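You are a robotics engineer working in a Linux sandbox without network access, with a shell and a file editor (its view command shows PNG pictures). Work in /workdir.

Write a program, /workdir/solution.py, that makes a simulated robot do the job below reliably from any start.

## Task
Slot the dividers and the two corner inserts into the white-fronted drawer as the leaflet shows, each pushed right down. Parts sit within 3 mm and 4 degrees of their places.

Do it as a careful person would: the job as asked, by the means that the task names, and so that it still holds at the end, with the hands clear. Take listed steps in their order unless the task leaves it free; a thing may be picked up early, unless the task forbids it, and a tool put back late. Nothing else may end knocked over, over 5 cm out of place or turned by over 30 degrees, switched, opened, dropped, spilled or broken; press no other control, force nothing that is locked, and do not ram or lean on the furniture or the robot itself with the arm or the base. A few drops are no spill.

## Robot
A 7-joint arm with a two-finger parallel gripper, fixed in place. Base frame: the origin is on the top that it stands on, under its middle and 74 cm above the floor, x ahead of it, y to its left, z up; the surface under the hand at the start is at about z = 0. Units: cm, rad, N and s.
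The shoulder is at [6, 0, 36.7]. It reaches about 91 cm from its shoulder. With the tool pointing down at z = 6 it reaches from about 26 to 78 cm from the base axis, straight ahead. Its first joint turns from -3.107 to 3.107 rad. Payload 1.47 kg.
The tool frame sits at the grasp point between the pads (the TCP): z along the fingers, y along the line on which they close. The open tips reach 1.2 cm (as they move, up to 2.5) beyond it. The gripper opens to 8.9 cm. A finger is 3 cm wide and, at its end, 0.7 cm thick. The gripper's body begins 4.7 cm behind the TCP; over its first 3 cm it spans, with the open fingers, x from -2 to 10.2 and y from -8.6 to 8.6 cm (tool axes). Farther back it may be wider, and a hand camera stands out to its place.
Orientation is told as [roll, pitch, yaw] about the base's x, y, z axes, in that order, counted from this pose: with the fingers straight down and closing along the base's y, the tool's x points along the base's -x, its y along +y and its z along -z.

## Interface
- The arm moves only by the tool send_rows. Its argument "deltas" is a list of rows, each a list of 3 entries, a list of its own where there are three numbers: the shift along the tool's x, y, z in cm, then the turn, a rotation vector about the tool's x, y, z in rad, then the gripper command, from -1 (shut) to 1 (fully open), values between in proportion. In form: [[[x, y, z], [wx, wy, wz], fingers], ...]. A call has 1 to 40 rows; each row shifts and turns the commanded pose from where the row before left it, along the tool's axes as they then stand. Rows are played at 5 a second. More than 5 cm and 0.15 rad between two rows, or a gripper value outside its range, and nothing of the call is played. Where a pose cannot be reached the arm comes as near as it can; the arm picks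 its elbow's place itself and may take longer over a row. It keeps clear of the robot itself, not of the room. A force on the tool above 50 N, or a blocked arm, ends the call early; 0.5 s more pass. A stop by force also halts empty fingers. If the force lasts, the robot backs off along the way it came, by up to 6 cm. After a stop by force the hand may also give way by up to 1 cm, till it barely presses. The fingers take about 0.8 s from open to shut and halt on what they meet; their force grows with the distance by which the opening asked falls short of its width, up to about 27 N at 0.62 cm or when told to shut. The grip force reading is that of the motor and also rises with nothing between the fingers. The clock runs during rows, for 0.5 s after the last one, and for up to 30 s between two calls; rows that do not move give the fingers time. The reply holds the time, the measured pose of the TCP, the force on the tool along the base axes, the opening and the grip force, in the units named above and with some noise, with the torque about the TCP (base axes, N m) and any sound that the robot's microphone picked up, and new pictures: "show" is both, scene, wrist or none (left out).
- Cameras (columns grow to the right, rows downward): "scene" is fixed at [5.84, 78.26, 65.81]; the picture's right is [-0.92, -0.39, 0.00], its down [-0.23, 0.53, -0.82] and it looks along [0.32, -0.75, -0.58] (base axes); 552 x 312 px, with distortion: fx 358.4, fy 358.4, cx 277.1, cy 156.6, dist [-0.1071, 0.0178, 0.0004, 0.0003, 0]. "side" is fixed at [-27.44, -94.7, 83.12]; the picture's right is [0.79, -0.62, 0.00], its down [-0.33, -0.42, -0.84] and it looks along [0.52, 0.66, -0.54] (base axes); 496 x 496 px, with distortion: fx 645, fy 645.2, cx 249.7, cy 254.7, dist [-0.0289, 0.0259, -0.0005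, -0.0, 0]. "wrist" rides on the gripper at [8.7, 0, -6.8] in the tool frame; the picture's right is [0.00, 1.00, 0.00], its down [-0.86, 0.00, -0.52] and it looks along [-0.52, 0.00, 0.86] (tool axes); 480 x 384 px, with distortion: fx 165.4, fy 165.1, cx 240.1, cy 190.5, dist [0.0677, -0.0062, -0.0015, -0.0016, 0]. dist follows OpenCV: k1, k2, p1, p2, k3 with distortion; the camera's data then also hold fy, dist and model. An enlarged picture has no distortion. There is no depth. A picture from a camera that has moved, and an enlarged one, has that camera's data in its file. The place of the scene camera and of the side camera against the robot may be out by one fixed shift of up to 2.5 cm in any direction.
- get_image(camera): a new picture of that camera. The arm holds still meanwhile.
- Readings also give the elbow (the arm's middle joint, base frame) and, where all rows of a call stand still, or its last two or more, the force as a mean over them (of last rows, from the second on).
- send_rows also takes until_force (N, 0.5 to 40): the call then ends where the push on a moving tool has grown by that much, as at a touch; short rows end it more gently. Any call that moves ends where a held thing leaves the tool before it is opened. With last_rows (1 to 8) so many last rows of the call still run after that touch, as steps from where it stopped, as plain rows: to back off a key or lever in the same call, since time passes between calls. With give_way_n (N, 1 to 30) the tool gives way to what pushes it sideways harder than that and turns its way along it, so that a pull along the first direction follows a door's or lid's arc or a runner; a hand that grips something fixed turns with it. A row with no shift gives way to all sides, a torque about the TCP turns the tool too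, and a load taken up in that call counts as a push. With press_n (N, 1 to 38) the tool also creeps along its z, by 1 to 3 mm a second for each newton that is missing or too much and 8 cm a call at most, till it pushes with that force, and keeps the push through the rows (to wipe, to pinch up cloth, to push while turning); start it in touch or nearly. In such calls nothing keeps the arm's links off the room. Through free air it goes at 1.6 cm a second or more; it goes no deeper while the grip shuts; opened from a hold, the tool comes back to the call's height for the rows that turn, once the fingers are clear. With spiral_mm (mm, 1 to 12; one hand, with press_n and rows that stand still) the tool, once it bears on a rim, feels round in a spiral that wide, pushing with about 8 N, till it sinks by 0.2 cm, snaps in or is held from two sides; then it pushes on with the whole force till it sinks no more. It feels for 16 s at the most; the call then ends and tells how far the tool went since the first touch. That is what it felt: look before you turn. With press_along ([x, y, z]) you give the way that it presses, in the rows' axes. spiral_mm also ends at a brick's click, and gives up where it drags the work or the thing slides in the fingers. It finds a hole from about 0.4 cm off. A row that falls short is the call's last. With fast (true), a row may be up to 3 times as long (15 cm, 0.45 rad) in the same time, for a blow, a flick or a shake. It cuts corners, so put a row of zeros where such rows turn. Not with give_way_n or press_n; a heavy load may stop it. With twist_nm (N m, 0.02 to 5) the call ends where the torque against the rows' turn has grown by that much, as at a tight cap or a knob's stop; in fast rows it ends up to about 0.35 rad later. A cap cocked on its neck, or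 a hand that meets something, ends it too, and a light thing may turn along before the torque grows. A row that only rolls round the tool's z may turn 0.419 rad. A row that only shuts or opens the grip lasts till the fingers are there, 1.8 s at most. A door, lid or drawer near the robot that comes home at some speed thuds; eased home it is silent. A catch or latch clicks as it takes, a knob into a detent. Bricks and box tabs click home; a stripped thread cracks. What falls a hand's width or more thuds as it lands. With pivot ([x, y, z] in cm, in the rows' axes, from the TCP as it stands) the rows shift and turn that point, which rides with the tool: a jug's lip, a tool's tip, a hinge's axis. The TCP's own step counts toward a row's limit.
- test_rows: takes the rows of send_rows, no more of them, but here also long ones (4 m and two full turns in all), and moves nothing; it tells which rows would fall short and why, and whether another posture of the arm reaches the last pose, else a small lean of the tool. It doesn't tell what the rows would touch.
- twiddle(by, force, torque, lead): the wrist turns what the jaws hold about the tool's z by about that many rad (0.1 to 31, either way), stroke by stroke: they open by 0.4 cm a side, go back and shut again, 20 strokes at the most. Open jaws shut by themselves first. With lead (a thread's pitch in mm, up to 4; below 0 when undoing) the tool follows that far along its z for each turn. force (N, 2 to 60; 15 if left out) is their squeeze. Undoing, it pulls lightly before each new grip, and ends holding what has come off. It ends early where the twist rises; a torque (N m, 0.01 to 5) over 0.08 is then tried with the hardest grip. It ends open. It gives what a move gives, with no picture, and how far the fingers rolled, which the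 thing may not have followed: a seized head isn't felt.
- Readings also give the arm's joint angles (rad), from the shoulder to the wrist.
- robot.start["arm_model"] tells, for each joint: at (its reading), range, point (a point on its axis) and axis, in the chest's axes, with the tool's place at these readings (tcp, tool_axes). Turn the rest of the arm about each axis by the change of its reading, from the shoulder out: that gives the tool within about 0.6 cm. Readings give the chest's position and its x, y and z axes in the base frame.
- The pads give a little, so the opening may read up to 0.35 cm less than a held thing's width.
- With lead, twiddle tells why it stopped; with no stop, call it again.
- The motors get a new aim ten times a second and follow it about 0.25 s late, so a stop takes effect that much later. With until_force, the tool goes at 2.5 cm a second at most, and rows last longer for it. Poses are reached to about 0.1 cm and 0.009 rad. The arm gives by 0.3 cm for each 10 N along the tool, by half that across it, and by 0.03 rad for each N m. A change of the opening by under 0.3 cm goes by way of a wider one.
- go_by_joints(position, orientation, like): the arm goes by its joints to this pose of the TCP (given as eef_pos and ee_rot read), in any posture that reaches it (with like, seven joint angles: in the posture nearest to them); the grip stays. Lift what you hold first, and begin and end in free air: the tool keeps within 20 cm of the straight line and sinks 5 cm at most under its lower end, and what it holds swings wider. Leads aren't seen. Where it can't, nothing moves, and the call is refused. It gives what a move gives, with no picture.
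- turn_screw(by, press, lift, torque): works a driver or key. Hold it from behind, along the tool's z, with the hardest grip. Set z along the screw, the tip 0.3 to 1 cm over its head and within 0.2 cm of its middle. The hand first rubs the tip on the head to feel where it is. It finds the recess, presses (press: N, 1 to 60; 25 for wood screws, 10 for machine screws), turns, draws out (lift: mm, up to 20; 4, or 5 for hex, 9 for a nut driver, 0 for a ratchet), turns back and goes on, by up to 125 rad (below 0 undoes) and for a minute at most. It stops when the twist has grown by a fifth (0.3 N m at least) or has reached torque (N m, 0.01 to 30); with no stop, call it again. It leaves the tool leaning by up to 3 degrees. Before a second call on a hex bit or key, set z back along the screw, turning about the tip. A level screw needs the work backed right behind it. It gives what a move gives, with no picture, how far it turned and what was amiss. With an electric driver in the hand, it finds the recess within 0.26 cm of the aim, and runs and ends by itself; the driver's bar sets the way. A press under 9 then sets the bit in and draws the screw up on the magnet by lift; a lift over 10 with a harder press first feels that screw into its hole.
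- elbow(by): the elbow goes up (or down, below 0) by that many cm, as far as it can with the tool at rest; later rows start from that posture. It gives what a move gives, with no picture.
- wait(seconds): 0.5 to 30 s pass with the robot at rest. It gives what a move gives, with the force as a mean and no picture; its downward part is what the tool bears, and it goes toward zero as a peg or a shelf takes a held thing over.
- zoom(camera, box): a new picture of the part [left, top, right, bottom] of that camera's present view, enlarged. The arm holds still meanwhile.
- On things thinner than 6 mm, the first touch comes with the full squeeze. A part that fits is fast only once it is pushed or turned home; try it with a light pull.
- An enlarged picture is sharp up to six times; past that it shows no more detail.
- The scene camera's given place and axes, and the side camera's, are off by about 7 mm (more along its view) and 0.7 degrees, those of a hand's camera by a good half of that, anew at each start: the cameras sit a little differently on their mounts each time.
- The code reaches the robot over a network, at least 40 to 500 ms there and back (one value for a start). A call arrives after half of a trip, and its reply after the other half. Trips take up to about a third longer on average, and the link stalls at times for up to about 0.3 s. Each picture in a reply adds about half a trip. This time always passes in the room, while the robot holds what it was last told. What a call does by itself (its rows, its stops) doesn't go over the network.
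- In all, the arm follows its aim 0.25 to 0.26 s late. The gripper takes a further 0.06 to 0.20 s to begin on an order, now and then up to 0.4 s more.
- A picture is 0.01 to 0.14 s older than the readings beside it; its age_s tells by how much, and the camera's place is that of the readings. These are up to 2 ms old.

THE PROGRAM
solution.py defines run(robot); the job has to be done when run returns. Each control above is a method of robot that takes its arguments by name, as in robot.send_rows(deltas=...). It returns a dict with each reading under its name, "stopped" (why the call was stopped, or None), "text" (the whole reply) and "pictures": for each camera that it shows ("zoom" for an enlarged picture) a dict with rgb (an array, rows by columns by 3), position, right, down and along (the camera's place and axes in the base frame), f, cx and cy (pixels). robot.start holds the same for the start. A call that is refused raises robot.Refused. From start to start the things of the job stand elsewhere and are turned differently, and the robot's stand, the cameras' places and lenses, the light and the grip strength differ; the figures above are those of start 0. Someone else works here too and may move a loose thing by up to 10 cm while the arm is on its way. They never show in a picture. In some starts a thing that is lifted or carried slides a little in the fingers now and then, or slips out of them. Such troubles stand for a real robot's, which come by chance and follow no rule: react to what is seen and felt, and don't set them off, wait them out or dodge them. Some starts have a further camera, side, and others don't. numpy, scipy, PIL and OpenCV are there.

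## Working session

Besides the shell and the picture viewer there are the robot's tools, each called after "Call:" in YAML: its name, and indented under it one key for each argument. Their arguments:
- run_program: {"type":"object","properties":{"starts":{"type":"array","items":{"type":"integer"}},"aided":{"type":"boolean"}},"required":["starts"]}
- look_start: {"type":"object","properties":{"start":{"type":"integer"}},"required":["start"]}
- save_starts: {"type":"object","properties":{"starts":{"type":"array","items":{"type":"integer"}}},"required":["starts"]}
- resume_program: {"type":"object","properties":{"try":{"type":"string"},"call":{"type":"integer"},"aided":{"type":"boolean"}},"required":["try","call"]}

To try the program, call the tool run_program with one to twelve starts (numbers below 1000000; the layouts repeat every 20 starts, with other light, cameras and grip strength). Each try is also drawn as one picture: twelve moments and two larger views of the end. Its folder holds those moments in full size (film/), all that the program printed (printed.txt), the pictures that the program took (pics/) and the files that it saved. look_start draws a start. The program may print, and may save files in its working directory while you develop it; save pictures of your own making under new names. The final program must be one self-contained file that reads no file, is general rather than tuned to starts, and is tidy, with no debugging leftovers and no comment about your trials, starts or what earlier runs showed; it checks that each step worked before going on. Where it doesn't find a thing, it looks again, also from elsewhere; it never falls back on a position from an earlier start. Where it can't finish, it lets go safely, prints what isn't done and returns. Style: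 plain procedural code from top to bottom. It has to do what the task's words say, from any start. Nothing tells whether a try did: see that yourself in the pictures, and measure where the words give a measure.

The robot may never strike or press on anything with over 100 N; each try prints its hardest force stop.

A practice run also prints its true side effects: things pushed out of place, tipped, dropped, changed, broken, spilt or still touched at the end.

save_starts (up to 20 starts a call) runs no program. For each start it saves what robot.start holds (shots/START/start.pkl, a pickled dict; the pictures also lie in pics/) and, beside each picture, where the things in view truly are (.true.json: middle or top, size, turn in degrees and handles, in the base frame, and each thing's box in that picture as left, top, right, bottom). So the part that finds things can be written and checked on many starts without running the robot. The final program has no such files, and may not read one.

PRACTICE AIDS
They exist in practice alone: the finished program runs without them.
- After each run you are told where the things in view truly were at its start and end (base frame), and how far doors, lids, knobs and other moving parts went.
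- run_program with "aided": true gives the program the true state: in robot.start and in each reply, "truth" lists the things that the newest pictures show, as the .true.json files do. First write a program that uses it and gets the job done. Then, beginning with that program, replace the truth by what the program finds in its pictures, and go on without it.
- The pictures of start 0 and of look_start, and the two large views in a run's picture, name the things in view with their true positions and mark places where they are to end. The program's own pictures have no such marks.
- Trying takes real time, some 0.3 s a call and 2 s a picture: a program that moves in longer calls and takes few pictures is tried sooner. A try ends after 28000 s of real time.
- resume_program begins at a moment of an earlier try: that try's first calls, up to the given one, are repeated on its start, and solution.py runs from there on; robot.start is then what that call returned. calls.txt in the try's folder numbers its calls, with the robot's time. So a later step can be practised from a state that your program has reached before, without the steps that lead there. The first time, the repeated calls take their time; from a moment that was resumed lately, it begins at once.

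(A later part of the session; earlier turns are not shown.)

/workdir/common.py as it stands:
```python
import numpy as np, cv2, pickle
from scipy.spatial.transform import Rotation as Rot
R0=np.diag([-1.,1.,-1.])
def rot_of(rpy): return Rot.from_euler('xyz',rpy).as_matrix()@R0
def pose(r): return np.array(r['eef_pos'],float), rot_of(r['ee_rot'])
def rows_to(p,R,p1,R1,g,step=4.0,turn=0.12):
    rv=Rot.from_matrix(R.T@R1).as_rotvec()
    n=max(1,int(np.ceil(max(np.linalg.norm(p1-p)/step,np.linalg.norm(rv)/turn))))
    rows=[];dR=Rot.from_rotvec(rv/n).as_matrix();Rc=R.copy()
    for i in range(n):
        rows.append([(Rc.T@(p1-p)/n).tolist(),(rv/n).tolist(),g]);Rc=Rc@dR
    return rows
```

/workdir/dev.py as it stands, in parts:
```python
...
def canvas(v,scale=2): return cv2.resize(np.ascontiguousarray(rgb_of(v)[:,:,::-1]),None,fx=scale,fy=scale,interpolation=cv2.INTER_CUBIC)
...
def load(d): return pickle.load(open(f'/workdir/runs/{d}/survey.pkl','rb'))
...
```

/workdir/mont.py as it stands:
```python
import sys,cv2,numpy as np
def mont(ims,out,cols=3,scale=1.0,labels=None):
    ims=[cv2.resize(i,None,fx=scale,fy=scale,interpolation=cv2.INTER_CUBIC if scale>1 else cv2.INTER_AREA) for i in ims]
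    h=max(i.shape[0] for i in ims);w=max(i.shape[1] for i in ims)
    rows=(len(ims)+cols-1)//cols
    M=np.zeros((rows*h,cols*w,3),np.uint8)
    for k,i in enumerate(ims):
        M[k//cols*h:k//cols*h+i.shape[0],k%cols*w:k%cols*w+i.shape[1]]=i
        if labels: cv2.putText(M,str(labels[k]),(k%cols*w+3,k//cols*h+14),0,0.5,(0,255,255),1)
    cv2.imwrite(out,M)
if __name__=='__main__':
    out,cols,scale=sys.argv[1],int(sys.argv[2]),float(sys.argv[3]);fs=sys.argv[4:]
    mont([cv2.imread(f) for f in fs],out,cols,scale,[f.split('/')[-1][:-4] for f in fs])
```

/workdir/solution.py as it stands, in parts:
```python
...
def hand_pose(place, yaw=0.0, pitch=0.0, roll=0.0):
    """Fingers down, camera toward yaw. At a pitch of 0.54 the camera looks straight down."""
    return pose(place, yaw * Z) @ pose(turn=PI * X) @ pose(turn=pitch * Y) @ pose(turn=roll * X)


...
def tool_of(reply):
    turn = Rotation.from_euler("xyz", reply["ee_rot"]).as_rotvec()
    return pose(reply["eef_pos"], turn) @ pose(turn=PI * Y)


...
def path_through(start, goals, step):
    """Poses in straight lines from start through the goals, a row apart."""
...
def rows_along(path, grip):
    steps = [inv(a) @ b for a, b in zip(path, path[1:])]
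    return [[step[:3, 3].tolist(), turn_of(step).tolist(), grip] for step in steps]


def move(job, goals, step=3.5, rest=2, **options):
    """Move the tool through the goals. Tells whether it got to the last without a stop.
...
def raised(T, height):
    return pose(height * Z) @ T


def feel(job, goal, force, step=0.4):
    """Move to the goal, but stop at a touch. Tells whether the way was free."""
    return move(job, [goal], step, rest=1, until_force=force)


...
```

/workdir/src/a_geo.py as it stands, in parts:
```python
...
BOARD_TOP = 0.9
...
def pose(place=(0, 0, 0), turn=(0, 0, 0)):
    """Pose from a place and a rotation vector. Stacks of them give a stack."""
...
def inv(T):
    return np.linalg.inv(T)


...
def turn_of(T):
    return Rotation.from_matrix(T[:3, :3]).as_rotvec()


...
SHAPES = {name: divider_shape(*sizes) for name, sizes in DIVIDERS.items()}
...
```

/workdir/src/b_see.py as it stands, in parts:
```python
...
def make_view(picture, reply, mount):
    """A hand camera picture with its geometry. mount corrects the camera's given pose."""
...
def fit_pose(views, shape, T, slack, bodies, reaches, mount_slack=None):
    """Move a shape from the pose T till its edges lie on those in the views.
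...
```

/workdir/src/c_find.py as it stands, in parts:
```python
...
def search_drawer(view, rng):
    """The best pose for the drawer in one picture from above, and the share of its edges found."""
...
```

```bash
cd /workdir && cat > q1.py <<'E'
import pickle,sys
L=pickle.load(open(f'runs/{sys.argv[1]}/log.pkl','rb'))
a,b=float(sys.argv[2]),float(sys.argv[3]);t=0
for r in L:
    if r['call']=='note':
        if a<=t<=b: print('   #',r['text'][:150])
        continue
    t=r.get('time',t)
    if a<=t<=b: print(r['call'],r.get('args'),t,r.get('eef_pos'),r.get('ee_rot'),r.get('force'),r.get('opening'),r.get('stopped'))
E
python3 q1.py 011_start0 44 62; python3 q1.py 011_start14 150 190; python3 q1.py 011_start9 90 110; sed -n 1,30p runs/011_start0/calls.txt | cut -c1-200
```

```text
send_rows {} 45.0 [32.61, 41.57, 20.11] [-0.005, 0.302, 3.135] [-0.9, -0.3, 0.1] 8.86 None
get_image {'camera': 'wrist'} 45.0 [32.61, 41.57, 20.11] [-0.005, 0.302, 3.135] [-0.9, -0.3, 0.1] 8.86 None
   # drawer [34.32  1.99  0.92] [ 0.    0.   -0.01] 0.94 [-0.54  0.04 -0.37] [ 0.09  0.1  -0.25]
send_rows {} 50.6 [33.27, 28.15, 16.22] [0.015, 0.092, 3.138] [0.0, 0.7, 0.6] 1.84 None
get_image {'camera': 'wrist'} 50.6 [33.27, 28.15, 16.22] [0.015, 0.092, 3.138] [0.0, 0.7, 0.6] 1.84 None
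   # 0 lengthwise 50.6 hover [ 0.03 -0.02 -0.02] [ 0.    0.   -0.05] 0.84 ([33.5, 24.8, 3.7], 0.0, 0)
send_rows {} 53.2 [33.32, 26.31, 13.31] [0.031, 0.08, -3.14] [-0.5, 0.1, 0.4] 1.84 None
send_rows {'until_force': 5} 56.0 [33.34, 25.46, 9.5] [0.044, 0.077, -3.14] [0.6, -0.8, -1.1] 1.84 None
   # BLOCKED
send_rows {} 57.4 [33.4, 25.06, 12.09] [0.044, 0.077, -3.14] [-0.3, 0.3, -0.2] 1.84 None
send_rows {} 59.0 [33.34, 26.28, 15.79] [0.044, 0.075, 3.136] [-0.6, 1.0, -0.4] 1.84 None
get_image {'camera': 'wrist'} 59.0 [33.34, 26.28, 15.79] [0.044, 0.075, 3.136] [-0.6, 1.0, -0.4] 1.84 None
   # 1 lengthwise 59.0 hover [ 0.04 -0.   -0.  ] [ 0.    0.   -0.03] 0.81 ([33.5, 30.0, 3.7], 0.0, 0)
send_rows {} 61.1 [33.43, 27.55, 13.74] [0.051, 0.075, -3.142] [-1.0, 0.9, 0.2] 1.84 None
send_rows {} 150.6 [34.4, -7.85, 18.85] [0.002, 0.403, -3.14] [-0.7, 0.1, -0.1] 8.91 None
get_image {'camera': 'wrist'} 150.6 [34.4, -7.85, 18.85] [0.002, 0.403, -3.14] [-0.7, 0.1, -0.1] 8.91 None
   #   pushed -0.05 ([34.3, -0.5, 4.5], 0.0, 0) [34.34 -0.45  4.51]
send_rows {} 154.8 [35.82, -30.84, 15.3] [0.003, 0.0, -3.14] [0.4, 0.7, -0.6] 1.8 None
get_image {'camera': 'wrist'} 154.8 [35.82, -30.84, 15.3] [0.003, 0.0, -3.14] [0.4, 0.7, -0.6] 1.8 None
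   # 3 long 154.8 hover [-0.13 -0.05  0.01] [ 0.    0.   -0.21] 0.65 ([33.5, -30.8, 3.7], 0.0, 0)
send_rows {} 156.6 [35.61, -30.99, 10.33] [0.003, 0.0, -3.14] [-0.9, 0.3, -0.7] 1.8 None
send_rows {'until_force': 5} 159.4 [35.78, -30.93, 5.84] [0.003, 0.0, 3.135] [0.6, -0.6, 0.0] 1.8 None
send_rows {} 161.4 [35.77, -30.87, 5.84] [0.002, 0.002, 3.14] [-0.4, 2.8, -0.2] 0.58 None
send_rows {} 162.4 [35.79, -30.99, 7.29] [0.005, 0.002, 3.134] [-0.1, 0.2, -0.9] 0.58 None
send_rows {} 164.3 [36.32, -29.05, 15.09] [0.007, 0.003, -2.915] [-0.4, -0.6, -0.1] 0.58 None
   # LOST 0.58 0.58
send_rows {} 166.7 [36.31, -29.07, 15.08] [0.007, 0.003, -2.916] [-0.1, -0.3, -0.3] 8.89 None
send_rows {} 167.8 [35.97, -29.85, 18.01] [0.012, 0.028, -2.943] [-0.5, -0.1, 0.0] 8.89 None
get_image {'camera': 'wrist'} 167.8 [35.97, -29.85, 18.01] [0.012, 0.028, -2.943] [-0.5, -0.1, 0.0] 8.89 None
send_rows {} 171.1 [37.36, -29.0, 18.99] [0.004, 0.695, -3.136] [0.3, -0.4, -0.2] 8.89 None
get_image {'camera': 'wrist'} 171.1 [37.36, -29.0, 18.99] [0.004, 0.695, -3.136] [0.3, -0.4, -0.2] 8.89 None
send_rows {} 174.1 [31.47, -29.02, 19.01] [0.002, 0.094, -3.142] [-0.6, -0.3, -0.5] 8.89 None
get_image {'camera': 'wrist'} 174.1 [31.47, -29.02, 19.01] [0.002, 0.094, -3.142] [-0.6, -0.3, -0.5] 8.89 None
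send_rows {} 176.8 [32.25, -17.04, 18.88] [0.004, 0.297, -3.138] [-1.2, -0.3, 0.1] 8.89 None
get_image {'camera': 'wrist'} 176.8 [32.25, -17.04, 18.88] [0.004, 0.297, -3.138] [-1.2, -0.3, 0.1] 8.89 None
   #    lies [([33.8, -26.6, 3.4], 2.0, 29)]
send_rows {} 180.4 [28.69, -35.0, 15.39] [-0.003, 0.012, -3.142] [-0.1, 0.5, 0.4] 1.84 None
get_image {'camera': 'wrist'} 180.4 [28.69, -35.0, 15.39] [-0.003, 0.012, -3.142] [-0.1, 0.5, 0.4] 1.84 None
   # 4 medium 180.4 hover [0.03 0.03 0.  ] [ 0.    0.   -0.01] 0.53 ([26.7, -36.0, 3.7], 0.0, 0)
send_rows {} 182.1 [28.8, -35.34, 12.92] [0.005, 0.005, 3.133] [0.9, 0.0, 0.2] 1.84 None
send_rows {'until_force': 5} 184.3 [28.75, -35.45, 9.95] [0.009, 0.002, 3.133] [-1.0, 0.7, -0.6] 1.84 None
   # BLOCKED
send_rows {} 185.5 [28.44, -35.68, 13.62] [0.007, 0.004, 3.124] [0.1, 0.3, 0.7] 1.84 None
send_rows {} 186.6 [28.49, -35.78, 16.06] [0.007, -0.002, 3.115] [-0.2, -0.5, -0.4] 1.84 None
get_image {'camera': 'wrist'} 186.6 [28.49, -35.78, 16.06] [0.007, -0.002, 3.115] [-0.2, -0.5, -0.4] 1.84 None
   # 5 medium 186.6 hover [-0.    0.03 -0.01] [0.   0.   0.15] 0.73 ([26.7, -41.2, 3.7], 0.0, 0)
send_rows {} 188.0 [28.36, -35.94, 15.92] [0.007, -0.002, 3.115] [0.5, 0.3, 0.0] 1.84 None
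send_rows {'until_force': 5} 189.4 [28.4, -36.17, 15.18] [0.007, -0.004, 3.107] [-0.5, -0.1, -0.3] 1.84 None
   # BLOCKED
send_rows {} 93.8 [36.17, -26.46, 16.01] [0.033, -0.056, -2.909] [-0.2, 0.4, -0.2] 1.77 None
get_image {'camera': 'wrist'} 93.8 [36.17, -26.46, 16.01] [0.033, -0.056, -2.909] [-0.2, 0.4, -0.2] 1.77 None
   # 4 medium 93.8 hover [0.02 0.05 0.  ] [ 0.    0.   -0.03] 0.71 ([26.7, -26.0, 3.7], 0.0, 0)
send_rows {} 95.7 [28.47, -26.03, 10.41] [0.0, 0.002, 3.138] [-0.1, -0.9, 0.0] 1.77 None
send_rows {'until_force': 5} 98.4 [28.52, -26.17, 5.97] [0.001, 0.002, 3.14] [-0.3, 0.1, 0.4] 1.77 None
send_rows {} 100.3 [28.49, -26.1, 5.91] [-0.003, 0.0, 3.142] [-0.5, 2.5, 0.2] 0.63 None
send_rows {} 101.2 [28.47, -26.1, 7.42] [0.002, 0.002, 3.138] [-1.0, 0.4, 0.0] 0.63 None
send_rows {} 103.4 [30.34, -20.56, 15.3] [0.005, 0.0, 2.611] [0.2, 0.3, 0.5] 0.63 None
   # LOST 0.63 0.63
send_rows {} 105.7 [30.32, -20.52, 15.27] [0.005, 0.0, 2.611] [0.3, 0.7, 0.1] 8.8 None
send_rows {} 108.3 [32.51, -32.45, 18.83] [0.002, 0.304, 3.142] [-0.7, -0.8, -0.2] 8.8 None
get_image {'camera': 'wrist'} 108.3 [32.51, -32.45, 18.83] [0.002, 0.304, 3.142] [-0.7, -0.8, -0.2] 8.8 None
1 3.7 s go_by_joints
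2 5.5 s send_rows
3 5.9 s get_image
4 13.2 s send_rows
5 13.6 s get_image
6 16.4 s send_rows
7 16.9 s get_image
8 20.0 s send_rows
9 20.5 s get_image
10 24.8 s send_rows
11 25.3 s get_image
12 31.7 s send_rows
13 32.2 s get_image
14 37.4 s send_rows
15 38.0 s get_image
16 41.7 s send_rows
17 42.2 s get_image
18 45.0 s send_rows
19 45.5 s get_image
20 50.6 s send_rows
21 51.3 s get_image
22 53.2 s send_rows
23 56.0 s send_rows
24 57.4 s send_rows
25 59.0 s send_rows
26 59.4 s get_image
27 61.1 s send_rows
28 63.9 s send_rows
29 65.1 s send_rows
30 66.7 s send_rows
```

```bash
cd /workdir && cat > drv2.py <<'E'
def run(robot):
    job=dict(robot=robot,grip=1.8/4.43-1,mount=np.eye(4),rng=np.random.default_rng(0),parts=[],held=None)
    job['aim']=tool_of(robot.start)
    print(robot.start['text'])
    goal=hand_pose([33.5,24.8,15.2])
    path=path_through(job['aim'],[goal],3.5)
    print(robot.test_rows(deltas=rows_along(path,job['grip']))['text'])
    move(job,[goal],rest=3)
    print(job['reply']['text']);print({k:v for k,v in job['reply'].items() if k!='text'})
    move(job,[goal],rest=3)
    print(job['reply']['text'])
    feel(job,raised(goal,-4),5)
    print(job['reply']['text'])
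E
cat src/*.py drv2.py > solution.py
```

```text
(no output)
```

Call:
resume_program:
  try: "011_start0"
  call: 18
  aided: true

```text
start 0: the program ran to its end; ended at 50 s after 4 calls; force stops 0; side effects: none; picture: runs/012_start0/film.png
truly, at the start (base frame, cm): lengthwise divider middle [33.5, 24.8, 3.7], turned 0.0 degrees; lengthwise divider middle [33.5, 30.0, 3.7], turned 0.0 degrees; lengthwise divider middle [33.5, 35.2, 3.7], turned 0.0 degrees; long cross divider middle [33.5, -20.8, 3.7], turned 0.0 degrees; medium cross divider middle [26.7, -26.0, 3.7], turned 0.0 degrees; medium cross divider middle [26.7, -31.2, 3.7], turned 0.0 degrees; short cross divider middle [44.0, -26.0, 3.7], turned 0.0 degrees; short cross divider middle [44.0, -31.2, 3.7], turned 0.0 degrees; corner insert middle [44.9, 40.7, 4.0], turned -102.0 degrees; corner insert middle [42.2, -37.8, 4.0], turned 118.0 degrees; maple drawer box middle [33.4, 2.0, 5.0], turned -90.0 degrees; drawer leaflet middle [61.8, 2.0, 13.3], turned -90.0 degrees; drawer job board middle [33.5, 2.0, 1.0], turned -90.0 degrees
truly, at the end (base frame, cm): lengthwise divider middle [33.5, 24.8, 3.7], turned 0.0 degrees; lengthwise divider middle [33.5, 30.0, 3.7], turned 0.0 degrees; lengthwise divider middle [33.5, 35.2, 3.7], turned 0.0 degrees; long cross divider middle [33.5, -20.8, 3.7], turned 0.0 degrees; medium cross divider middle [26.7, -26.0, 3.7], turned 0.0 degrees; medium cross divider middle [26.7, -31.2, 3.7], turned 0.0 degrees; short cross divider middle [44.0, -26.0, 3.7], turned 0.0 degrees; short cross divider middle [44.0, -31.2, 3.7], turned 0.0 degrees; corner insert middle [44.9, 40.7, 4.0], turned -102.0 degrees; corner insert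 middle [42.2, -37.8, 4.0], turned 118.0 degrees; maple drawer box middle [33.4, 2.0, 5.0], turned -90.0 degrees; drawer job board middle [33.5, 2.0, 1.0], turned -90.0 degrees; drawer leaflet middle [61.8, 2.0, 13.3], turned -90.0 degrees; crew t-shirt middle [23.0, 61.7, 4.6]; washing tray middle [37.0, 63.5, 2.5], turned -90.0 degrees; crew t-shirt middle [50.9, 65.3, 4.6]
', 'centre': [44.0, -26.0, 3.7], 'size': [9.3, 0.6, 5.5], 'yaw': 0.0, 'tilt': 0, 'foot_top_z': [0.9, 6.4]}, {'name': 'short cross divider', 'centre': [44.0, -31.2, 3.7], 'size': [9.3, 0.6, 5.5], 'yaw': 0.0, 'tilt': 0, 'foot_top_z': [0.9, 6.4]}, {'name': 'corner insert', 'centre': [44.9, 40.7, 4.0], 'size': [6.8, 5.4, 6.2], 'yaw': -102.0, 'tilt': 0, 'foot_top_z': [0.9, 7.1]}, {'name': 'corner insert', 'centre': [42.2, -37.8, 4.0], 'size': [6.8, 5.4, 6.2], 'yaw': 118.0, 'tilt': 0, 'foot_top_z': [0.9, 7.1]}, {'name': 'maple drawer box', 'centre': [33.4, 2.0, 5.0], 'size': [35.0, 28.3, 8.2], 'yaw': -90.0, 'tilt': 0, 'foot_top_z': [0.9, 9.1]}, {'name': 'drawer job board', 'centre': [33.5, 2.0, 1.0], 'size': [88.0, 34.0, 1.9], 'yaw': -90.0, 'tilt': 0, 'foot_top_z': [0.0, 1.9]}, {'name': 'crew t-shirt', 'centre': [23.0, 61.7, 4.6], 'corners': [[10.2, 65.9, 0.9], [16.4, 53.2, 6.5], [35.1, 56.9, 1.8], [30.1, 75.0, 0.8]], 'top_z': 15.2}, {'name': 'washing tray', 'centre': [37.0, 63.5, 2.5], 'size': [30.0, 58.0, 5.0], 'yaw': -90.0, 'tilt': 0, 'foot_top_z': [0.0, 5.0]}, {'name': 'drawer leaflet', 'centre': [61.8, 2.0, 13.3], 'size': [42.0, 19.3, 26.5], 'yaw': -90.0, 'tilt': 0, 'foot_top_z': [0.0, 26.5]}, {'name': 'crew t-shirt', 'centre': [50.9, 65.3, 4.6], 'corners': [[38.8, 70.1, 1.8], [43.9, 52.0, 0.8], [63.7, 61.1, 0.9], [57.5, 73.8, 6.5]], 'top_z': 15.2}], 'pictures': {}}
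time: 47.1
eef_pos: [33.2, 26.57, 15.77]
ee_rot: [0.031, 0.082, -3.14]
force: [0.8, -0.4, -0.6]
wrist_torque: [0.02, 0.01, 0.01]
opening: 1.8
finger_force: 0.1
joint angles: [-2.241, -0.412, 3.074, 2.019, 3.053, -0.682, -2.234]
elbow: [16.48, 12.79, 61.47]
out of reach, approached as far as the arm can: row 2 (row 2: joint 3, 5 at its end (1 is at the shoulder); short by 1.9 cm and 0.087 rad)
joints allow a turn about the tool's z of: [5.236, -0.698]
chest position: [-0.0, -0.0, 36.71]
chest axes: [[1.0, 0.0, 0.0], [0.0, 1.0, 0.0], [0.0, 0.0, 1.0]]
time: 49.7
eef_pos: [33.29, 25.58, 13.31]
ee_rot: [0.043, 0.075, -3.14]
force: [-0.2, 0.2, -0.1]
wrist_torque: [0.0, -0.01, -0.01]
opening: 1.8
finger_force: 0.0
joint angles: [-2.251, -0.459, 3.067, 2.039, 3.054, -0.628, -2.248]
elbow: [17.68, 13.33, 60.58]
out of reach, approached as far as the arm can: row 8 (row 8: joint 3, 5 at its end (1 is at the shoulder); short by 0.4 cm and 0.052 rad)
joints allow a turn about the tool's z of: [5.236, -0.698]
chest position: [-0.0, -0.0, 36.71]
chest axes: [[1.0, 0.0, 0.0], [0.0, 1.0, 0.0], [0.0, 0.0, 1.0]]
```

```bash
cd /workdir && cat > q2.py <<'E'
import pickle,sys,numpy as np
np.set_printoptions(precision=2,suppress=True,linewidth=200)
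L=pickle.load(open(f'runs/{sys.argv[1]}/log.pkl','rb'))
a,b=float(sys.argv[2]),float(sys.argv[3]);t=0
for r in L:
    if r['call'] in('note','get_image'): continue
    t=r.get('time',t)
    if a<=t<=b: print(t,np.array(r.get('eef_pos')),np.array(r.get('ee_rot')),np.array(r.get('joint angles')),np.array(r['elbow']).round(),[ (k,str(v)[:70]) for k,v in r.items() if 'reach' in k])
print(L[1].keys())
E
python3 q2.py 011_start0 0 52; python3 q2.py 011_start5 0 60;  python3 q2.py 011_start14 0 52; python3 q2.py 011_start14 140 170; cat kin.py | head -40
```

```text
3.7 [35.97 -0.02 31.97] [-0.    0.3   3.14] [ 0.01 -0.88 -0.01  2.85 -0.01  0.87  0.01] [-13.  -0.  60.] []
5.5 [35.99 -0.01 32.  ] [ 0.    0.3  -3.14] [ 0.01 -0.88 -0.01  2.85 -0.01  0.87  0.01] [-13.  -0.  60.] []
13.2 [ 32.11 -38.51  19.89] [-0.    0.29  3.14] [ 0.04  0.26 -1.1   2.33  0.8   0.7  -1.66] [16. -4. 64.] []
16.4 [ 36.17 -24.54  18.94] [-0.    0.7   3.14] [ 0.37 -0.3  -1.14  2.74  1.42  0.22 -2.19] [ 2. -7. 65.] []
20.0 [32.28 -8.62 17.83] [0.4  0.25 3.14] [-1.23 -0.2   1.46  2.71  2.48 -0.41 -2.23] [ 9.  7. 65.] []
24.8 [34.3   1.56 18.92] [0.   0.6  1.57] [-1.91 -0.5   2.35  2.24  2.89 -0.84 -0.91] [15. 15. 61.] []
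31.7 [34.15  1.69 18.94] [ 0.05  0.2  -1.83] [-1.25  1.73  1.87  2.65  1.69 -1.66 -3.06] [ 20. -26.  34.] [('out of reach, approached as far as the arm can', 'row 26 (row 26: joint 6, 7 at its end (1 is at the shoulder); short by')]
37.4 [34.93 11.66 17.83] [-0.39  0.31  2.9 ] [-1.84  0.35  2.37  2.8   2.18 -0.18 -1.54] [ 8. -7. 65.] []
41.7 [36.39 27.53 19.08] [-0.01  0.7   3.13] [-1.42 -0.34  2.68  2.46  1.86 -0.55 -0.65] [ 6. 14. 63.] []
45.0 [32.61 41.57 20.11] [-0.01  0.3   3.13] [-1.89 -0.6   3.03  1.59  2.86 -0.84 -1.8 ] [13. 20. 58.] []
50.6 [33.27 28.15 16.22] [0.01 0.09 3.14] [-2.22 -0.42  3.08  1.98  3.05 -0.69 -2.21] [16. 13. 61.] [('out of reach, approached as far as the arm can', 'row 6 (row 6: joint 3, 5 at its end (1 is at the shoulder); short by 3')]
dict_keys(['stopped', 'time', 'eef_pos', 'ee_rot', 'force', 'mean force', 'wrist_torque', 'opening', 'finger_force', 'joint angles', 'elbow', "joints allow a turn about the tool's z of", 'chest position', 'chest axes', 'truth', 'call', 'args'])
3.5 [36.02 -0.02 31.96] [-0.    0.3  -3.14] [-0.   -0.87 -0.    2.84  0.    0.87 -0.01] [-13.  -0.  59.] []
5.1 [35.94  0.03 32.  ] [ 0.    0.3  -3.14] [-0.   -0.88  0.01  2.85  0.    0.87  0.  ] [-13.   0.  59.] []
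13.4 [ 32.28 -57.72  19.86] [ 0.    0.3  -3.14] [-0.62  0.81 -0.84  1.54  0.99  1.12 -1.77] [ 23. -17.  54.] []
16.2 [ 36.36 -43.52  18.89] [0.   0.7  3.14] [-0.46  0.41 -0.73  2.16  1.38  0.9  -2.17] [ 18. -10.  62.] []
19.5 [ 32.39 -27.67  17.91] [ 0.4   0.25 -3.14] [ 1.12  0.47 -1.59  2.74  1.51  0.19 -1.8 ] [17.  9. 63.] []
23.9 [ 34.3  -17.68  18.79] [-0.01  0.6   1.57] [ 1.64  1.2  -1.53  2.81  1.11  0.67  0.64] [ 9. 28. 47.] []
31.1 [ 34.33 -17.66  18.9 ] [ 0.    0.2  -1.57] [ 1.32  0.31 -1.95  2.58  0.58  0.9  -2.66] [12.  6. 65.] []
35.5 [32.32 -7.65 17.93] [-0.4   0.26 -3.14] [ 1.53  0.67 -2.08  2.85  1.18  1.2  -1.52] [11. 16. 61.] []
37.1 [33.51 -2.7  18.25] [-0.28  0.39  3.12] [ 1.94  0.98 -2.1   3.04  1.5   1.17 -1.37] [ 2. 23. 55.] [('out of reach, approached as far as the arm can', "row 2 (row 2: the arm would meet the robot's body; short by 1.5 cm and")]
38.5 [33.45 -2.55 18.24] [-0.29  0.4   3.12] [ 1.95  0.98 -2.1   3.04  1.51  1.17 -1.37] [ 2. 23. 55.] [('out of reach, approached as far as the arm can', "row 1 (row 1: the arm would meet the robot's body; short by 3.0 cm and")]
43.7 [33.64  4.7  15.2 ] [ 0.   -0.01  3.14] [ 2.07  1.1  -1.73  2.79  1.25  1.18 -0.7 ] [-2. 25. 51.] []
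45.6 [33.59  4.61 10.25] [ 0.   -0.01  3.14] [ 1.96  1.06 -1.49  2.78  1.44  1.07 -0.77] [ 1. 26. 50.] []
48.6 [33.56  4.59  5.85] [ 0.   -0.    3.14] [ 1.83  1.07 -1.28  2.74  1.62  1.   -0.85] [ 4. 27. 49.] []
50.6 [33.59  4.72  5.81] [ 0.   -0.01  3.14] [ 1.83  1.07 -1.28  2.74  1.62  1.   -0.85] [ 4. 27. 50.] []
51.6 [33.65  4.64  7.32] [ 0.   -0.01  3.14] [ 1.87  1.05 -1.34  2.76  1.56  1.01 -0.82] [ 3. 27. 50.] []
55.2 [ 34.68 -25.45  15.  ] [ 0.   -0.01  3.14] [ 0.79  0.84 -1.49  2.47  1.1   0.98 -1.5 ] [26. 12. 56.] []
56.8 [ 34.63 -25.47  14.98] [ 0.   -0.    3.14] [ 0.79  0.84 -1.49  2.47  1.1   0.98 -1.5 ] [26. 12. 56.] []
59.7 [ 34.46 -25.62  13.24] [ 0.   -0.01  3.14] [ 0.74  0.84 -1.42  2.47  1.15  0.94 -1.53] [26. 11. 55.] []
dict_keys(['stopped', 'time', 'eef_pos', 'ee_rot', 'force', 'mean force', 'wrist_torque', 'opening', 'finger_force', 'joint angles', 'elbow', "joints allow a turn about the tool's z of", 'chest position', 'chest axes', 'truth', 'call', 'args'])
3.3 [35.99 -0.01 31.95] [ 0.    0.3  -3.14] [-0.   -0.87  0.    2.85  0.    0.87 -0.01] [-13.   0.  60.] []
4.8 [36.04  0.02 32.04] [-0.    0.3   3.13] [-0.   -0.87  0.01  2.84  0.01  0.87  0.01] [-13.  -0.  59.] []
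12.8 [ 33.08 -47.21  20.06] [ 0.    0.3  -3.14] [-0.3   0.53 -0.93  1.99  0.93  0.91 -1.76] [21. -9. 60.] []
15.6 [ 37.12 -33.35  18.88] [ 0.    0.7  -3.14] [-0.17  0.14 -0.82  2.48  1.44  0.66 -2.2 ] [13. -5. 65.] []
18.4 [ 32.89 -17.31  17.95] [ 0.4   0.25 -3.13] [ 0.29 -0.05 -0.34  2.77  1.88 -0.43 -1.98] [ 9. -1. 66.] []
22.8 [34.9  -7.35 18.93] [-0.    0.6   1.58] [ 0.57  0.29 -0.24  2.4   2.42 -0.8  -0.65] [18.  6. 63.] []
28.7 [34.9  -7.34 18.93] [ 0.12  0.24 -2.15] [ 1.57 -1.76 -1.27  2.65  1.62 -1.65 -3.07] [ 11. -29.  33.] [('out of reach, approached as far as the arm can', 'row 23 (row 23: joint 6, 7 at its end (1 is at the shoulder); short by')]
33.0 [39.08  2.03 18.03] [-0.44  0.36  2.52] [ 1.72 -1.46 -1.4   2.89  1.23 -1.31 -1.04] [ 16. -28.  41.] []
35.9 [36.72 18.58 19.07] [ 0.    0.7  -3.13] [ 2.86 -0.79 -1.75  2.78  1.26 -1.36 -0.56] [28. -1. 57.] []
38.1 [33.82 28.72 19.72] [ 0.    0.41 -3.13] [ 3.06 -1.29 -1.55  2.32  1.47 -1.65 -0.91] [34.  3. 45.] [('out of reach, approached as far as the arm can', 'row 4 (row 4: joint 1, 6 at its end (1 is at the shoulder); short by 1')]
44.0 [33.63 14.69 15.12] [-0.    0.01 -3.14] [ 2.5  -1.18 -1.57  2.44  1.83 -1.27 -1.39] [ 31. -12.  48.] []
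45.9 [33.6  14.67 10.31] [-0.    0.   -3.14] [ 2.55 -1.21 -1.72  2.45  1.7  -1.2  -1.33] [ 32. -11.  46.] []
48.6 [33.5  14.74  5.76] [ 0.    0.01 -3.14] [ 2.61 -1.24 -1.86  2.45  1.57 -1.14 -1.28] [ 33. -10.  45.] []
50.6 [33.5  14.75  5.76] [-0.    0.01 -3.14] [ 2.61 -1.24 -1.85  2.45  1.57 -1.14 -1.27] [ 33. -10.  45.] []
51.6 [33.59 14.67  7.36] [ 0.    0.01 -3.14] [ 2.59 -1.22 -1.81  2.45  1.61 -1.15 -1.3 ] [ 32. -11.  46.] []
dict_keys(['stopped', 'time', 'eef_pos', 'ee_rot', 'force', 'mean force', 'wrist_torque', 'opening', 'finger_force', 'joint angles', 'elbow', "joints allow a turn about the tool's z of", 'chest position', 'chest axes', 'truth', 'call', 'args'])
142.0 [34.37 -0.43  6.44] [ 0.    0.   -3.14] [ 2.09 -1.08 -1.87  2.57  1.61 -1.01 -1.72] [ 23. -21.  49.] []
143.2 [34.31 -0.38 11.07] [ 0.    0.   -3.14] [ 2.   -1.04 -1.7   2.56  1.78 -1.06 -1.8 ] [ 21. -21.  51.] []
145.1 [34.3  -0.37 11.08] [ 0.    0.   -3.14] [ 2.   -1.04 -1.7   2.56  1.78 -1.06 -1.81] [ 21. -21.  51.] []
147.0 [34.3  -0.49  9.63] [ 0.    0.   -3.14] [ 2.03 -1.04 -1.76  2.57  1.73 -1.04 -1.78] [ 22. -21.  51.] []
148.4 [34.45 -0.57 15.71] [ 0.    0.   -3.14] [ 1.93 -1.02 -1.54  2.53  1.93 -1.14 -1.9 ] [ 19. -22.  52.] []
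150.6 [34.4  -7.85 18.85] [ 0.    0.4  -3.14] [ 1.3  -1.08 -1.22  2.87  1.63 -1.01 -1.93] [  4. -25.  52.] []
154.8 [ 35.82 -30.84  15.3 ] [ 0.    0.   -3.14] [ 1.48 -1.25 -1.69  1.9   1.83 -1.36 -2.95] [  9. -28.  45.] []
156.6 [ 35.61 -30.99  10.33] [ 0.    0.   -3.14] [ 1.49 -1.31 -1.78  1.92  1.75 -1.29 -2.93] [  9. -29.  43.] []
159.4 [ 35.78 -30.93   5.84] [0.   0.   3.13] [ 1.52 -1.37 -1.86  1.9   1.67 -1.23 -2.9 ] [  9. -29.  41.] []
161.4 [ 35.77 -30.87   5.84] [0.   0.   3.14] [ 1.52 -1.37 -1.86  1.9   1.68 -1.23 -2.9 ] [ 10. -29.  41.] []
162.4 [ 35.79 -30.99   7.29] [0.01 0.   3.13] [ 1.51 -1.35 -1.84  1.91  1.7  -1.25 -2.9 ] [ 10. -29.  42.] []
164.3 [ 36.32 -29.05  15.09] [ 0.01  0.   -2.92] [ 1.48 -1.58 -1.49  1.97  1.58 -1.65 -3.06] [  9. -29.  37.] [('out of reach, approached as far as the arm can', 'row 6 (row 6: joint 6, 7 at its end (1 is at the shoulder); short by 0')]
166.7 [ 36.31 -29.07  15.08] [ 0.01  0.   -2.92] [ 1.48 -1.58 -1.49  1.97  1.58 -1.65 -3.06] [  9. -29.  37.] []
167.8 [ 35.97 -29.85  18.01] [ 0.01  0.03 -2.94] [ 1.45 -1.53 -1.44  1.97  1.64 -1.65 -3.06] [  8. -30.  39.] [('out of reach, approached as far as the arm can', 'row 2 (row 2: joint 6, 7 at its end (1 is at the shoulder); short by 2')]
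dict_keys(['stopped', 'time', 'eef_pos', 'ee_rot', 'force', 'mean force', 'wrist_torque', 'opening', 'finger_force', 'joint angles', 'elbow', "joints allow a turn about the tool's z of", 'chest position', 'chest axes', 'truth', 'call', 'args'])
from common import *
d=pickle.load(open('shots/0/start.pkl','rb'));M=d['arm_model']
def fk(q,M=M):
    R=np.eye(3);t=np.zeros(3);pts=[]
    for i in range(7):
        a=np.array(M['axis'][i]);p=np.array(M['point'][i])
        pts.append(R@p+t)
        Ri=Rot.from_rotvec(a/np.linalg.norm(a)*(q[i]-M['at'][i])).as_matrix()
        t=t+R@(p-Ri@p);R=R@Ri
    return R@np.array(M['tcp'])+t+[0,0,36.7],R@np.array(M['tool_axes']).T,np.array(pts)+[0,0,36.7]
if __name__=='__main__':
    from scipy.optimize import least_squares
    np.set_printoptions(precision=2,suppress=True)
    print(fk([0,0,0,0,0,0,0]))
    for p,yaw in [([33.5,0,6],np.pi),([27,0,6],np.pi/2),([27,0,6],-np.pi/2),([27,0,16],-np.pi/2),([27,-50,6],np.pi),([45,-60,6],np.pi),([33,35,6],np.pi),([30,0,30],np.pi)]:
        def res(x):
            q=np.array([x[0],x[1],0,x[2],x[3],x[4],x[5]]);a,R,_=fk(q)
            return np.r_[a-p,30*Rot.from_matrix(R.T@rot_of([0,0,yaw])).as_rotvec()]
        s=least_squares(res,[0,0,2.3,0,0.8,0]);x=s.x;q=np.array([x[0],x[1],0,x[2],x[3],x[4],x[5]])
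        print(p,round(yaw,2),q,round(s.cost,4),fk(q)[2][3],fk(q)[2][5])
```

```bash
cd /workdir && python3 kin.py; python3 - <<'E'
import pickle
d=pickle.load(open('/workdir/shots/0/start.pkl','rb'));M=d['arm_model']
for k,v in M.items(): print(k,v)
for s in (3,7,12):
    d=pickle.load(open(f'/workdir/shots/{s}/start.pkl','rb'));print(d['joint angles'],d['eef_pos'],d['chest position'],d['arm_model']['tcp'])
E
python3 q2.py 011_start10 0 160 | cut -c1-150 | awk 'NR%2==0'
```

```text
(array([ -4.11,   0.  , 124.93]), array([[-1.,  0., -0.],
       [-0., -1.,  0.],
       [-0.,  0.,  1.]]), array([[  6.  ,   0.  ,  36.7 ],
       [  6.  ,   0.  ,  36.7 ],
       [  6.01,  -0.  ,  66.  ],
       [ 11.25,  -0.  ,  66.01],
       [  3.5 ,  -0.01, 100.26],
       [  3.5 ,  -0.01, 100.26],
       [ -4.11,   0.  , 109.95]]))
[33.5, 0, 6] 3.14 [-0.    0.19  0.    2.91 -0.    0.05  0.  ] 0.0 [16.57 -0.01 64.53] [25.89 -0.02 30.67]
[27, 0, 6] 1.57 [ 0.    0.09  0.    3.12  0.   -0.07  1.57] 0.0 [14.    0.   65.38] [19.39  0.   30.67]
[27, 0, 6] -1.57 [ 0.    0.09  0.    3.12  0.   -0.07 -1.57] 0.0 [14.   -0.   65.38] [19.4  -0.01 30.67]
[27, 0, 16] -1.57 [-0.   -0.65  0.    3.14 -0.    0.65 -1.57] 0.0 [-7.53  0.   63.22] [19.4  -0.01 40.67]
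[27, -50, 6] 3.14 [-1.17  0.68  0.    1.93 -0.    0.53 -1.17] 0.0 [ 14.71 -20.75  56.2 ] [ 24.04 -42.99  30.67]
[45, -60, 6] 3.14 [-0.99  1.33  0.    0.69 -0.    1.12 -0.99] 0.0 [ 22.19 -24.92  38.5 ] [ 40.84 -53.63  30.67]
[33, 35, 6] 3.14 [ 0.91  0.47  0.    2.33 -0.    0.34  0.91] 0.0 [16.97 14.22 60.44] [28.35 28.97 30.67]
[30, 0, 30] 3.14 [-0.   -0.84  0.    2.79 -0.    1.19 -0.  ] 0.0 [-12.3    0.    60.19] [22.39 -0.01 54.67]
at [1.29329, -0.51644, -0.75677, 2.22721, -0.35762, 1.32156, -2.44468]
range [[-3.05433, 3.05433], [-2.02458, 2.05949], [-3.05433, 3.05433], [-0.05236, 3.15905], [-3.05433, 3.05433], [-1.65806, 3.10669], [-3.05433, 3.05433]]
point [[6.0, 0.0, 0.0], [6.0, 0.0, 0.0], [2.04, -13.91, 25.48], [6.41, -11.71, 27.37], [34.97, 8.68, 25.97], [34.97, 8.68, 25.97], [40.8, 13.57, 16.28]]
axis [[0.0, 0.0, 1.0], [-0.9617, 0.274, 0.0], [-0.1353, -0.4749, 0.8696], [-0.5357, 0.7734, 0.339], [0.7429, 0.6225, -0.2462], [-0.6423, 0.7664, -0.0003], [0.0005, 0.0001, -1.0]]
slides [False, False, False, False, False, False, False]
tcp [40.8, 13.57, 1.3]
tool_axes [[-1.0, -0.0006, -0.0005], [-0.0006, 1.0, 0.0001], [0.0005, 0.0001, -1.0]]
[-0.892, -0.251, 0.379, 2.143, 0.098, 1.234, 2.587] [42.4, -18.54, 37.58] [0.0, -0.0, 36.7] [42.4, -18.54, 0.88]
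[1.11, -0.572, -0.623, 2.47, -0.349, 1.178, -2.436] [37.01, 12.88, 32.57] [0.01, -0.01, 36.71] [36.99, 12.85, -4.14]
[0.801, -0.274, 0.136, 2.419, 0.044, 0.995, -2.234] [28.15, 30.59, 29.46] [0.01, 0.02, 36.71] [28.16, 30.57, -7.23]
5.0 [36.1   0.02 32.01] [ 0.    0.3  -3.14] [ 0.   -0.87  0.    2.84 -0.    0.87  0.  ] [-13.   0.  60.] []
15.2 [ 36.22 -43.83  18.95] [ 0.    0.7  -3.14] [-0.47  0.42 -0.73  2.15  1.37  0.91 -2.17] [ 18. -10.  62.] []
22.0 [ 34.13 -17.87  19.07] [-0.    0.6   1.58] [ 1.64  1.2  -1.55  2.82  1.11  0.68  0.63] [ 9. 28. 47.] []
32.8 [32.13 -7.96 17.95] [-0.41  0.25  3.14] [ 1.5   0.67 -2.07  2.83  1.16  1.21 -1.52] [12. 16. 61.] []
35.0 [33.42 -2.92 18.24] [-0.28  0.39  3.12] [ 1.93  0.97 -2.11  3.03  1.49  1.16 -1.38] [ 2. 23. 56.] [('out of reach, approached as far as the arm c
42.2 [33.63  4.73 10.29] [ 0.   -0.    3.14] [ 1.96  1.05 -1.49  2.79  1.45  1.06 -0.77] [ 1. 26. 51.] []
46.8 [33.64  4.71  5.95] [-0.    0.    3.14] [ 1.84  1.08 -1.28  2.75  1.63  1.01 -0.85] [ 4. 27. 50.] []
51.0 [ 34.49 -25.48  15.56] [-0.    0.    3.14] [ 0.8   0.83 -1.51  2.47  1.09  0.98 -1.5 ] [25. 12. 56.] []
55.0 [ 34.43 -25.56  13.43] [0.   0.   3.14] [ 0.74  0.83 -1.43  2.47  1.14  0.93 -1.53] [26. 11. 56.] []
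61.1 [ 34.54 -25.45   6.75] [0.   0.   3.14] [ 0.57  0.91 -1.16  2.43  1.35  0.83 -1.63] [29.  9. 53.] []
63.7 [ 34.49 -25.23  11.11] [0.   0.   3.14] [ 0.69  0.83 -1.33  2.47  1.2   0.87 -1.55] [27. 10. 56.] []
67.2 [ 34.34 -25.5    9.62] [0.   0.   3.14] [ 0.64  0.85 -1.27  2.46  1.25  0.86 -1.59] [27. 10. 55.] []
73.0 [33.77 10.1  15.24] [0.   0.   3.14] [ 0.78 -0.24 -0.48  2.86 -0.22  0.5   0.51] [ 6. -3. 66.] []
77.2 [33.53 10.19  5.84] [0.   0.   3.14] [ 0.67  0.24 -0.19  2.83  0.49  0.09  0.  ] [16.  7. 64.] []
79.7 [33.56 10.05  7.3 ] [0.   0.   3.14] [ 0.78  0.16 -0.33  2.85  0.37  0.15  0.09] [14.  6. 65.] []
84.5 [ 34.57 -17.89  14.87] [0.   0.   3.14] [ 0.62 -0.18 -1.24  2.71 -0.35  0.51 -0.3 ] [ 6. -6. 66.] []
88.1 [ 34.44 -17.98  13.08] [0.   0.   3.14] [ 0.92 -0.04 -1.5   2.73 -0.09  0.41 -0.5 ] [10. -4. 66.] []
91.7 [ 34.29 -18.04  11.51] [0.   0.   3.14] [ 0.66  0.15 -1.15  2.72  0.39  0.38 -0.85] [14.  0. 65.] []
96.2 [ 34.27 -18.     6.59] [0.   0.   3.14] [ 0.26  0.36 -0.66  2.65  0.85  0.29 -1.2 ] [20.  1. 63.] []
98.9 [ 34.18 -17.99  11.05] [0.   0.   3.14] [ 0.58  0.17 -1.06  2.72  0.41  0.36 -0.87] [15.  0. 65.] []
102.6 [ 34.21 -18.04   9.63] [0.   0.   3.14] [ 0.45  0.24 -0.9   2.7   0.58  0.34 -0.99] [17.  1. 64.] []
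107.2 [33.25 15.2  15.38] [0.   0.   3.14] [ 0.92 -0.18 -0.44  2.81 -0.16  0.5   0.62] [ 8. -2. 66.] []
111.3 [33.46 15.2   5.68] [0.   0.   3.14] [ 0.84  0.28 -0.21  2.76  0.48  0.12  0.15] [15.  9. 64.] []
114.0 [33.44 15.28  7.11] [0.   0.   3.14] [ 0.92  0.21 -0.32  2.78  0.39  0.17  0.23] [14.  8. 64.] []
118.4 [ 34.24 -10.74  15.06] [0.   0.   3.14] [ 0.55 -0.3  -1.01  2.82 -0.51  0.55  0.01] [ 3. -7. 65.] []
123.2 [ 34.16 -10.54  11.97] [0.   0.   3.14] [ 0.71 -0.12 -1.15  2.85 -0.31  0.36 -0.13] [ 8. -4. 66.] []
125.8 [ 34.27 -10.58  12.97] [0.   0.   3.14] [ 0.64 -0.18 -1.09  2.83 -0.41  0.42 -0.07] [ 6. -6. 66.] []
129.8 [ 34.36 -10.52  10.23] [0.   0.   3.14] [ 0.85  0.07 -1.14  2.84  0.24  0.28 -0.53] [13.  0. 66.] []
134.5 [ 34.25 -10.57   6.42] [0.   0.   3.14] [ 0.42  0.28 -0.58  2.77  0.85  0.2  -0.98] [18.  3. 64.] []
137.5 [ 34.23 -10.66  11.12] [0.   0.   3.14] [ 0.87 -0.05 -1.27  2.85 -0.15  0.31 -0.26] [10. -3. 66.] []
140.6 [ 34.18 -10.63  15.61] [-0.01  0.   -3.14] [ 0.56 -0.35 -1.03  2.81 -0.56  0.59  0.03] [ 2. -8. 65.] []
146.6 [ 35.51 -40.93  15.07] [-0.   -0.    3.14] [ 1.26 -0.67 -2.13  2.05 -0.76  0.86 -0.43] [  4. -21.  58.] []
150.7 [ 35.7  -40.91   5.71] [-0.   -0.    3.14] [ 1.41 -0.85 -2.34  2.01 -0.95  0.72 -0.31] [  6. -25.  53.] []
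153.3 [ 35.72 -40.8    7.18] [-0.   -0.    3.14] [ 1.39 -0.82 -2.31  2.02 -0.93  0.74 -0.33] [  6. -24.  54.] []
159.7 [ 40.4  -15.83  14.81] [ 0.    0.   -1.57] [ 1.2  -0.68 -1.68  2.5  -0.99  0.84 -1.29] [  4. -20.  59.] []
```

```bash
cd /workdir && cat >> dev.py <<'E'
def load_log(d):
    L=pickle.load(open(f'/workdir/runs/{d}/log.pkl','rb'));out=[]
    for r in L:
        if r.get('pictures') and 'wrist' in r['pictures']:
            p=dict(r['pictures']['wrist']);p['rgb']=cv2.imdecode(p['rgb'],1)
            v=make_view(p,r,np.eye(4));v['r']=r;v['time']=r['time'];out.append(v)
    return L,out
def calib(V,n=9):
    rng=np.random.default_rng(0)
    D,sh=search_drawer(V[0],rng);D=pose([D[0,3],D[1,3],BOARD_TOP],turn_of(D)*Z)
    D,sh=fit_pose(V[:n],SHAPES['drawer'],D,[1,1,.3,0,0,.05],[],[12,8,5,3,2,1.5],[.5,.5,.5,.01,.01,.01])
    M=inv(V[0]['given'])@V[0]['camera']
    for v in V: v['camera']=v['given']@M
    return D,M
E
python3 - <<'E'
from dev import *
L,V=load_log('011_start9')
print([(i,v['time']) for i,v in enumerate(V)])
ims=[canvas(V[i],1) for i in (0,1,2,3,6,8)]+[canvas(v,1) for v in V if 105<v['time']<118][:3]+[canvas(v,1) for v in V if 165<v['time']<183][:3]
mont(ims,'v/a.png',3,1.2)
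E
```

```text
[(0, 5.1), (1, 12.0), (2, 14.5), (3, 17.0), (4, 21.0), (5, 27.9), (6, 31.2), (7, 32.2), (8, 33.3), (9, 37.8), (10, 41.8), (11, 46.6), (12, 54.0), (13, 67.5), (14, 89.0), (15, 93.8), (16, 108.3), (17, 110.8), (18, 113.4), (19, 116.0), (20, 119.8), (21, 133.6), (22, 154.5), (23, 159.0), (24, 172.7), (25, 175.2), (26, 177.9), (27, 180.4), (28, 184.6), (29, 198.0), (30, 219.1), (31, 223.0), (32, 236.5), (33, 256.7), (34, 264.4), (35, 265.4)]
```

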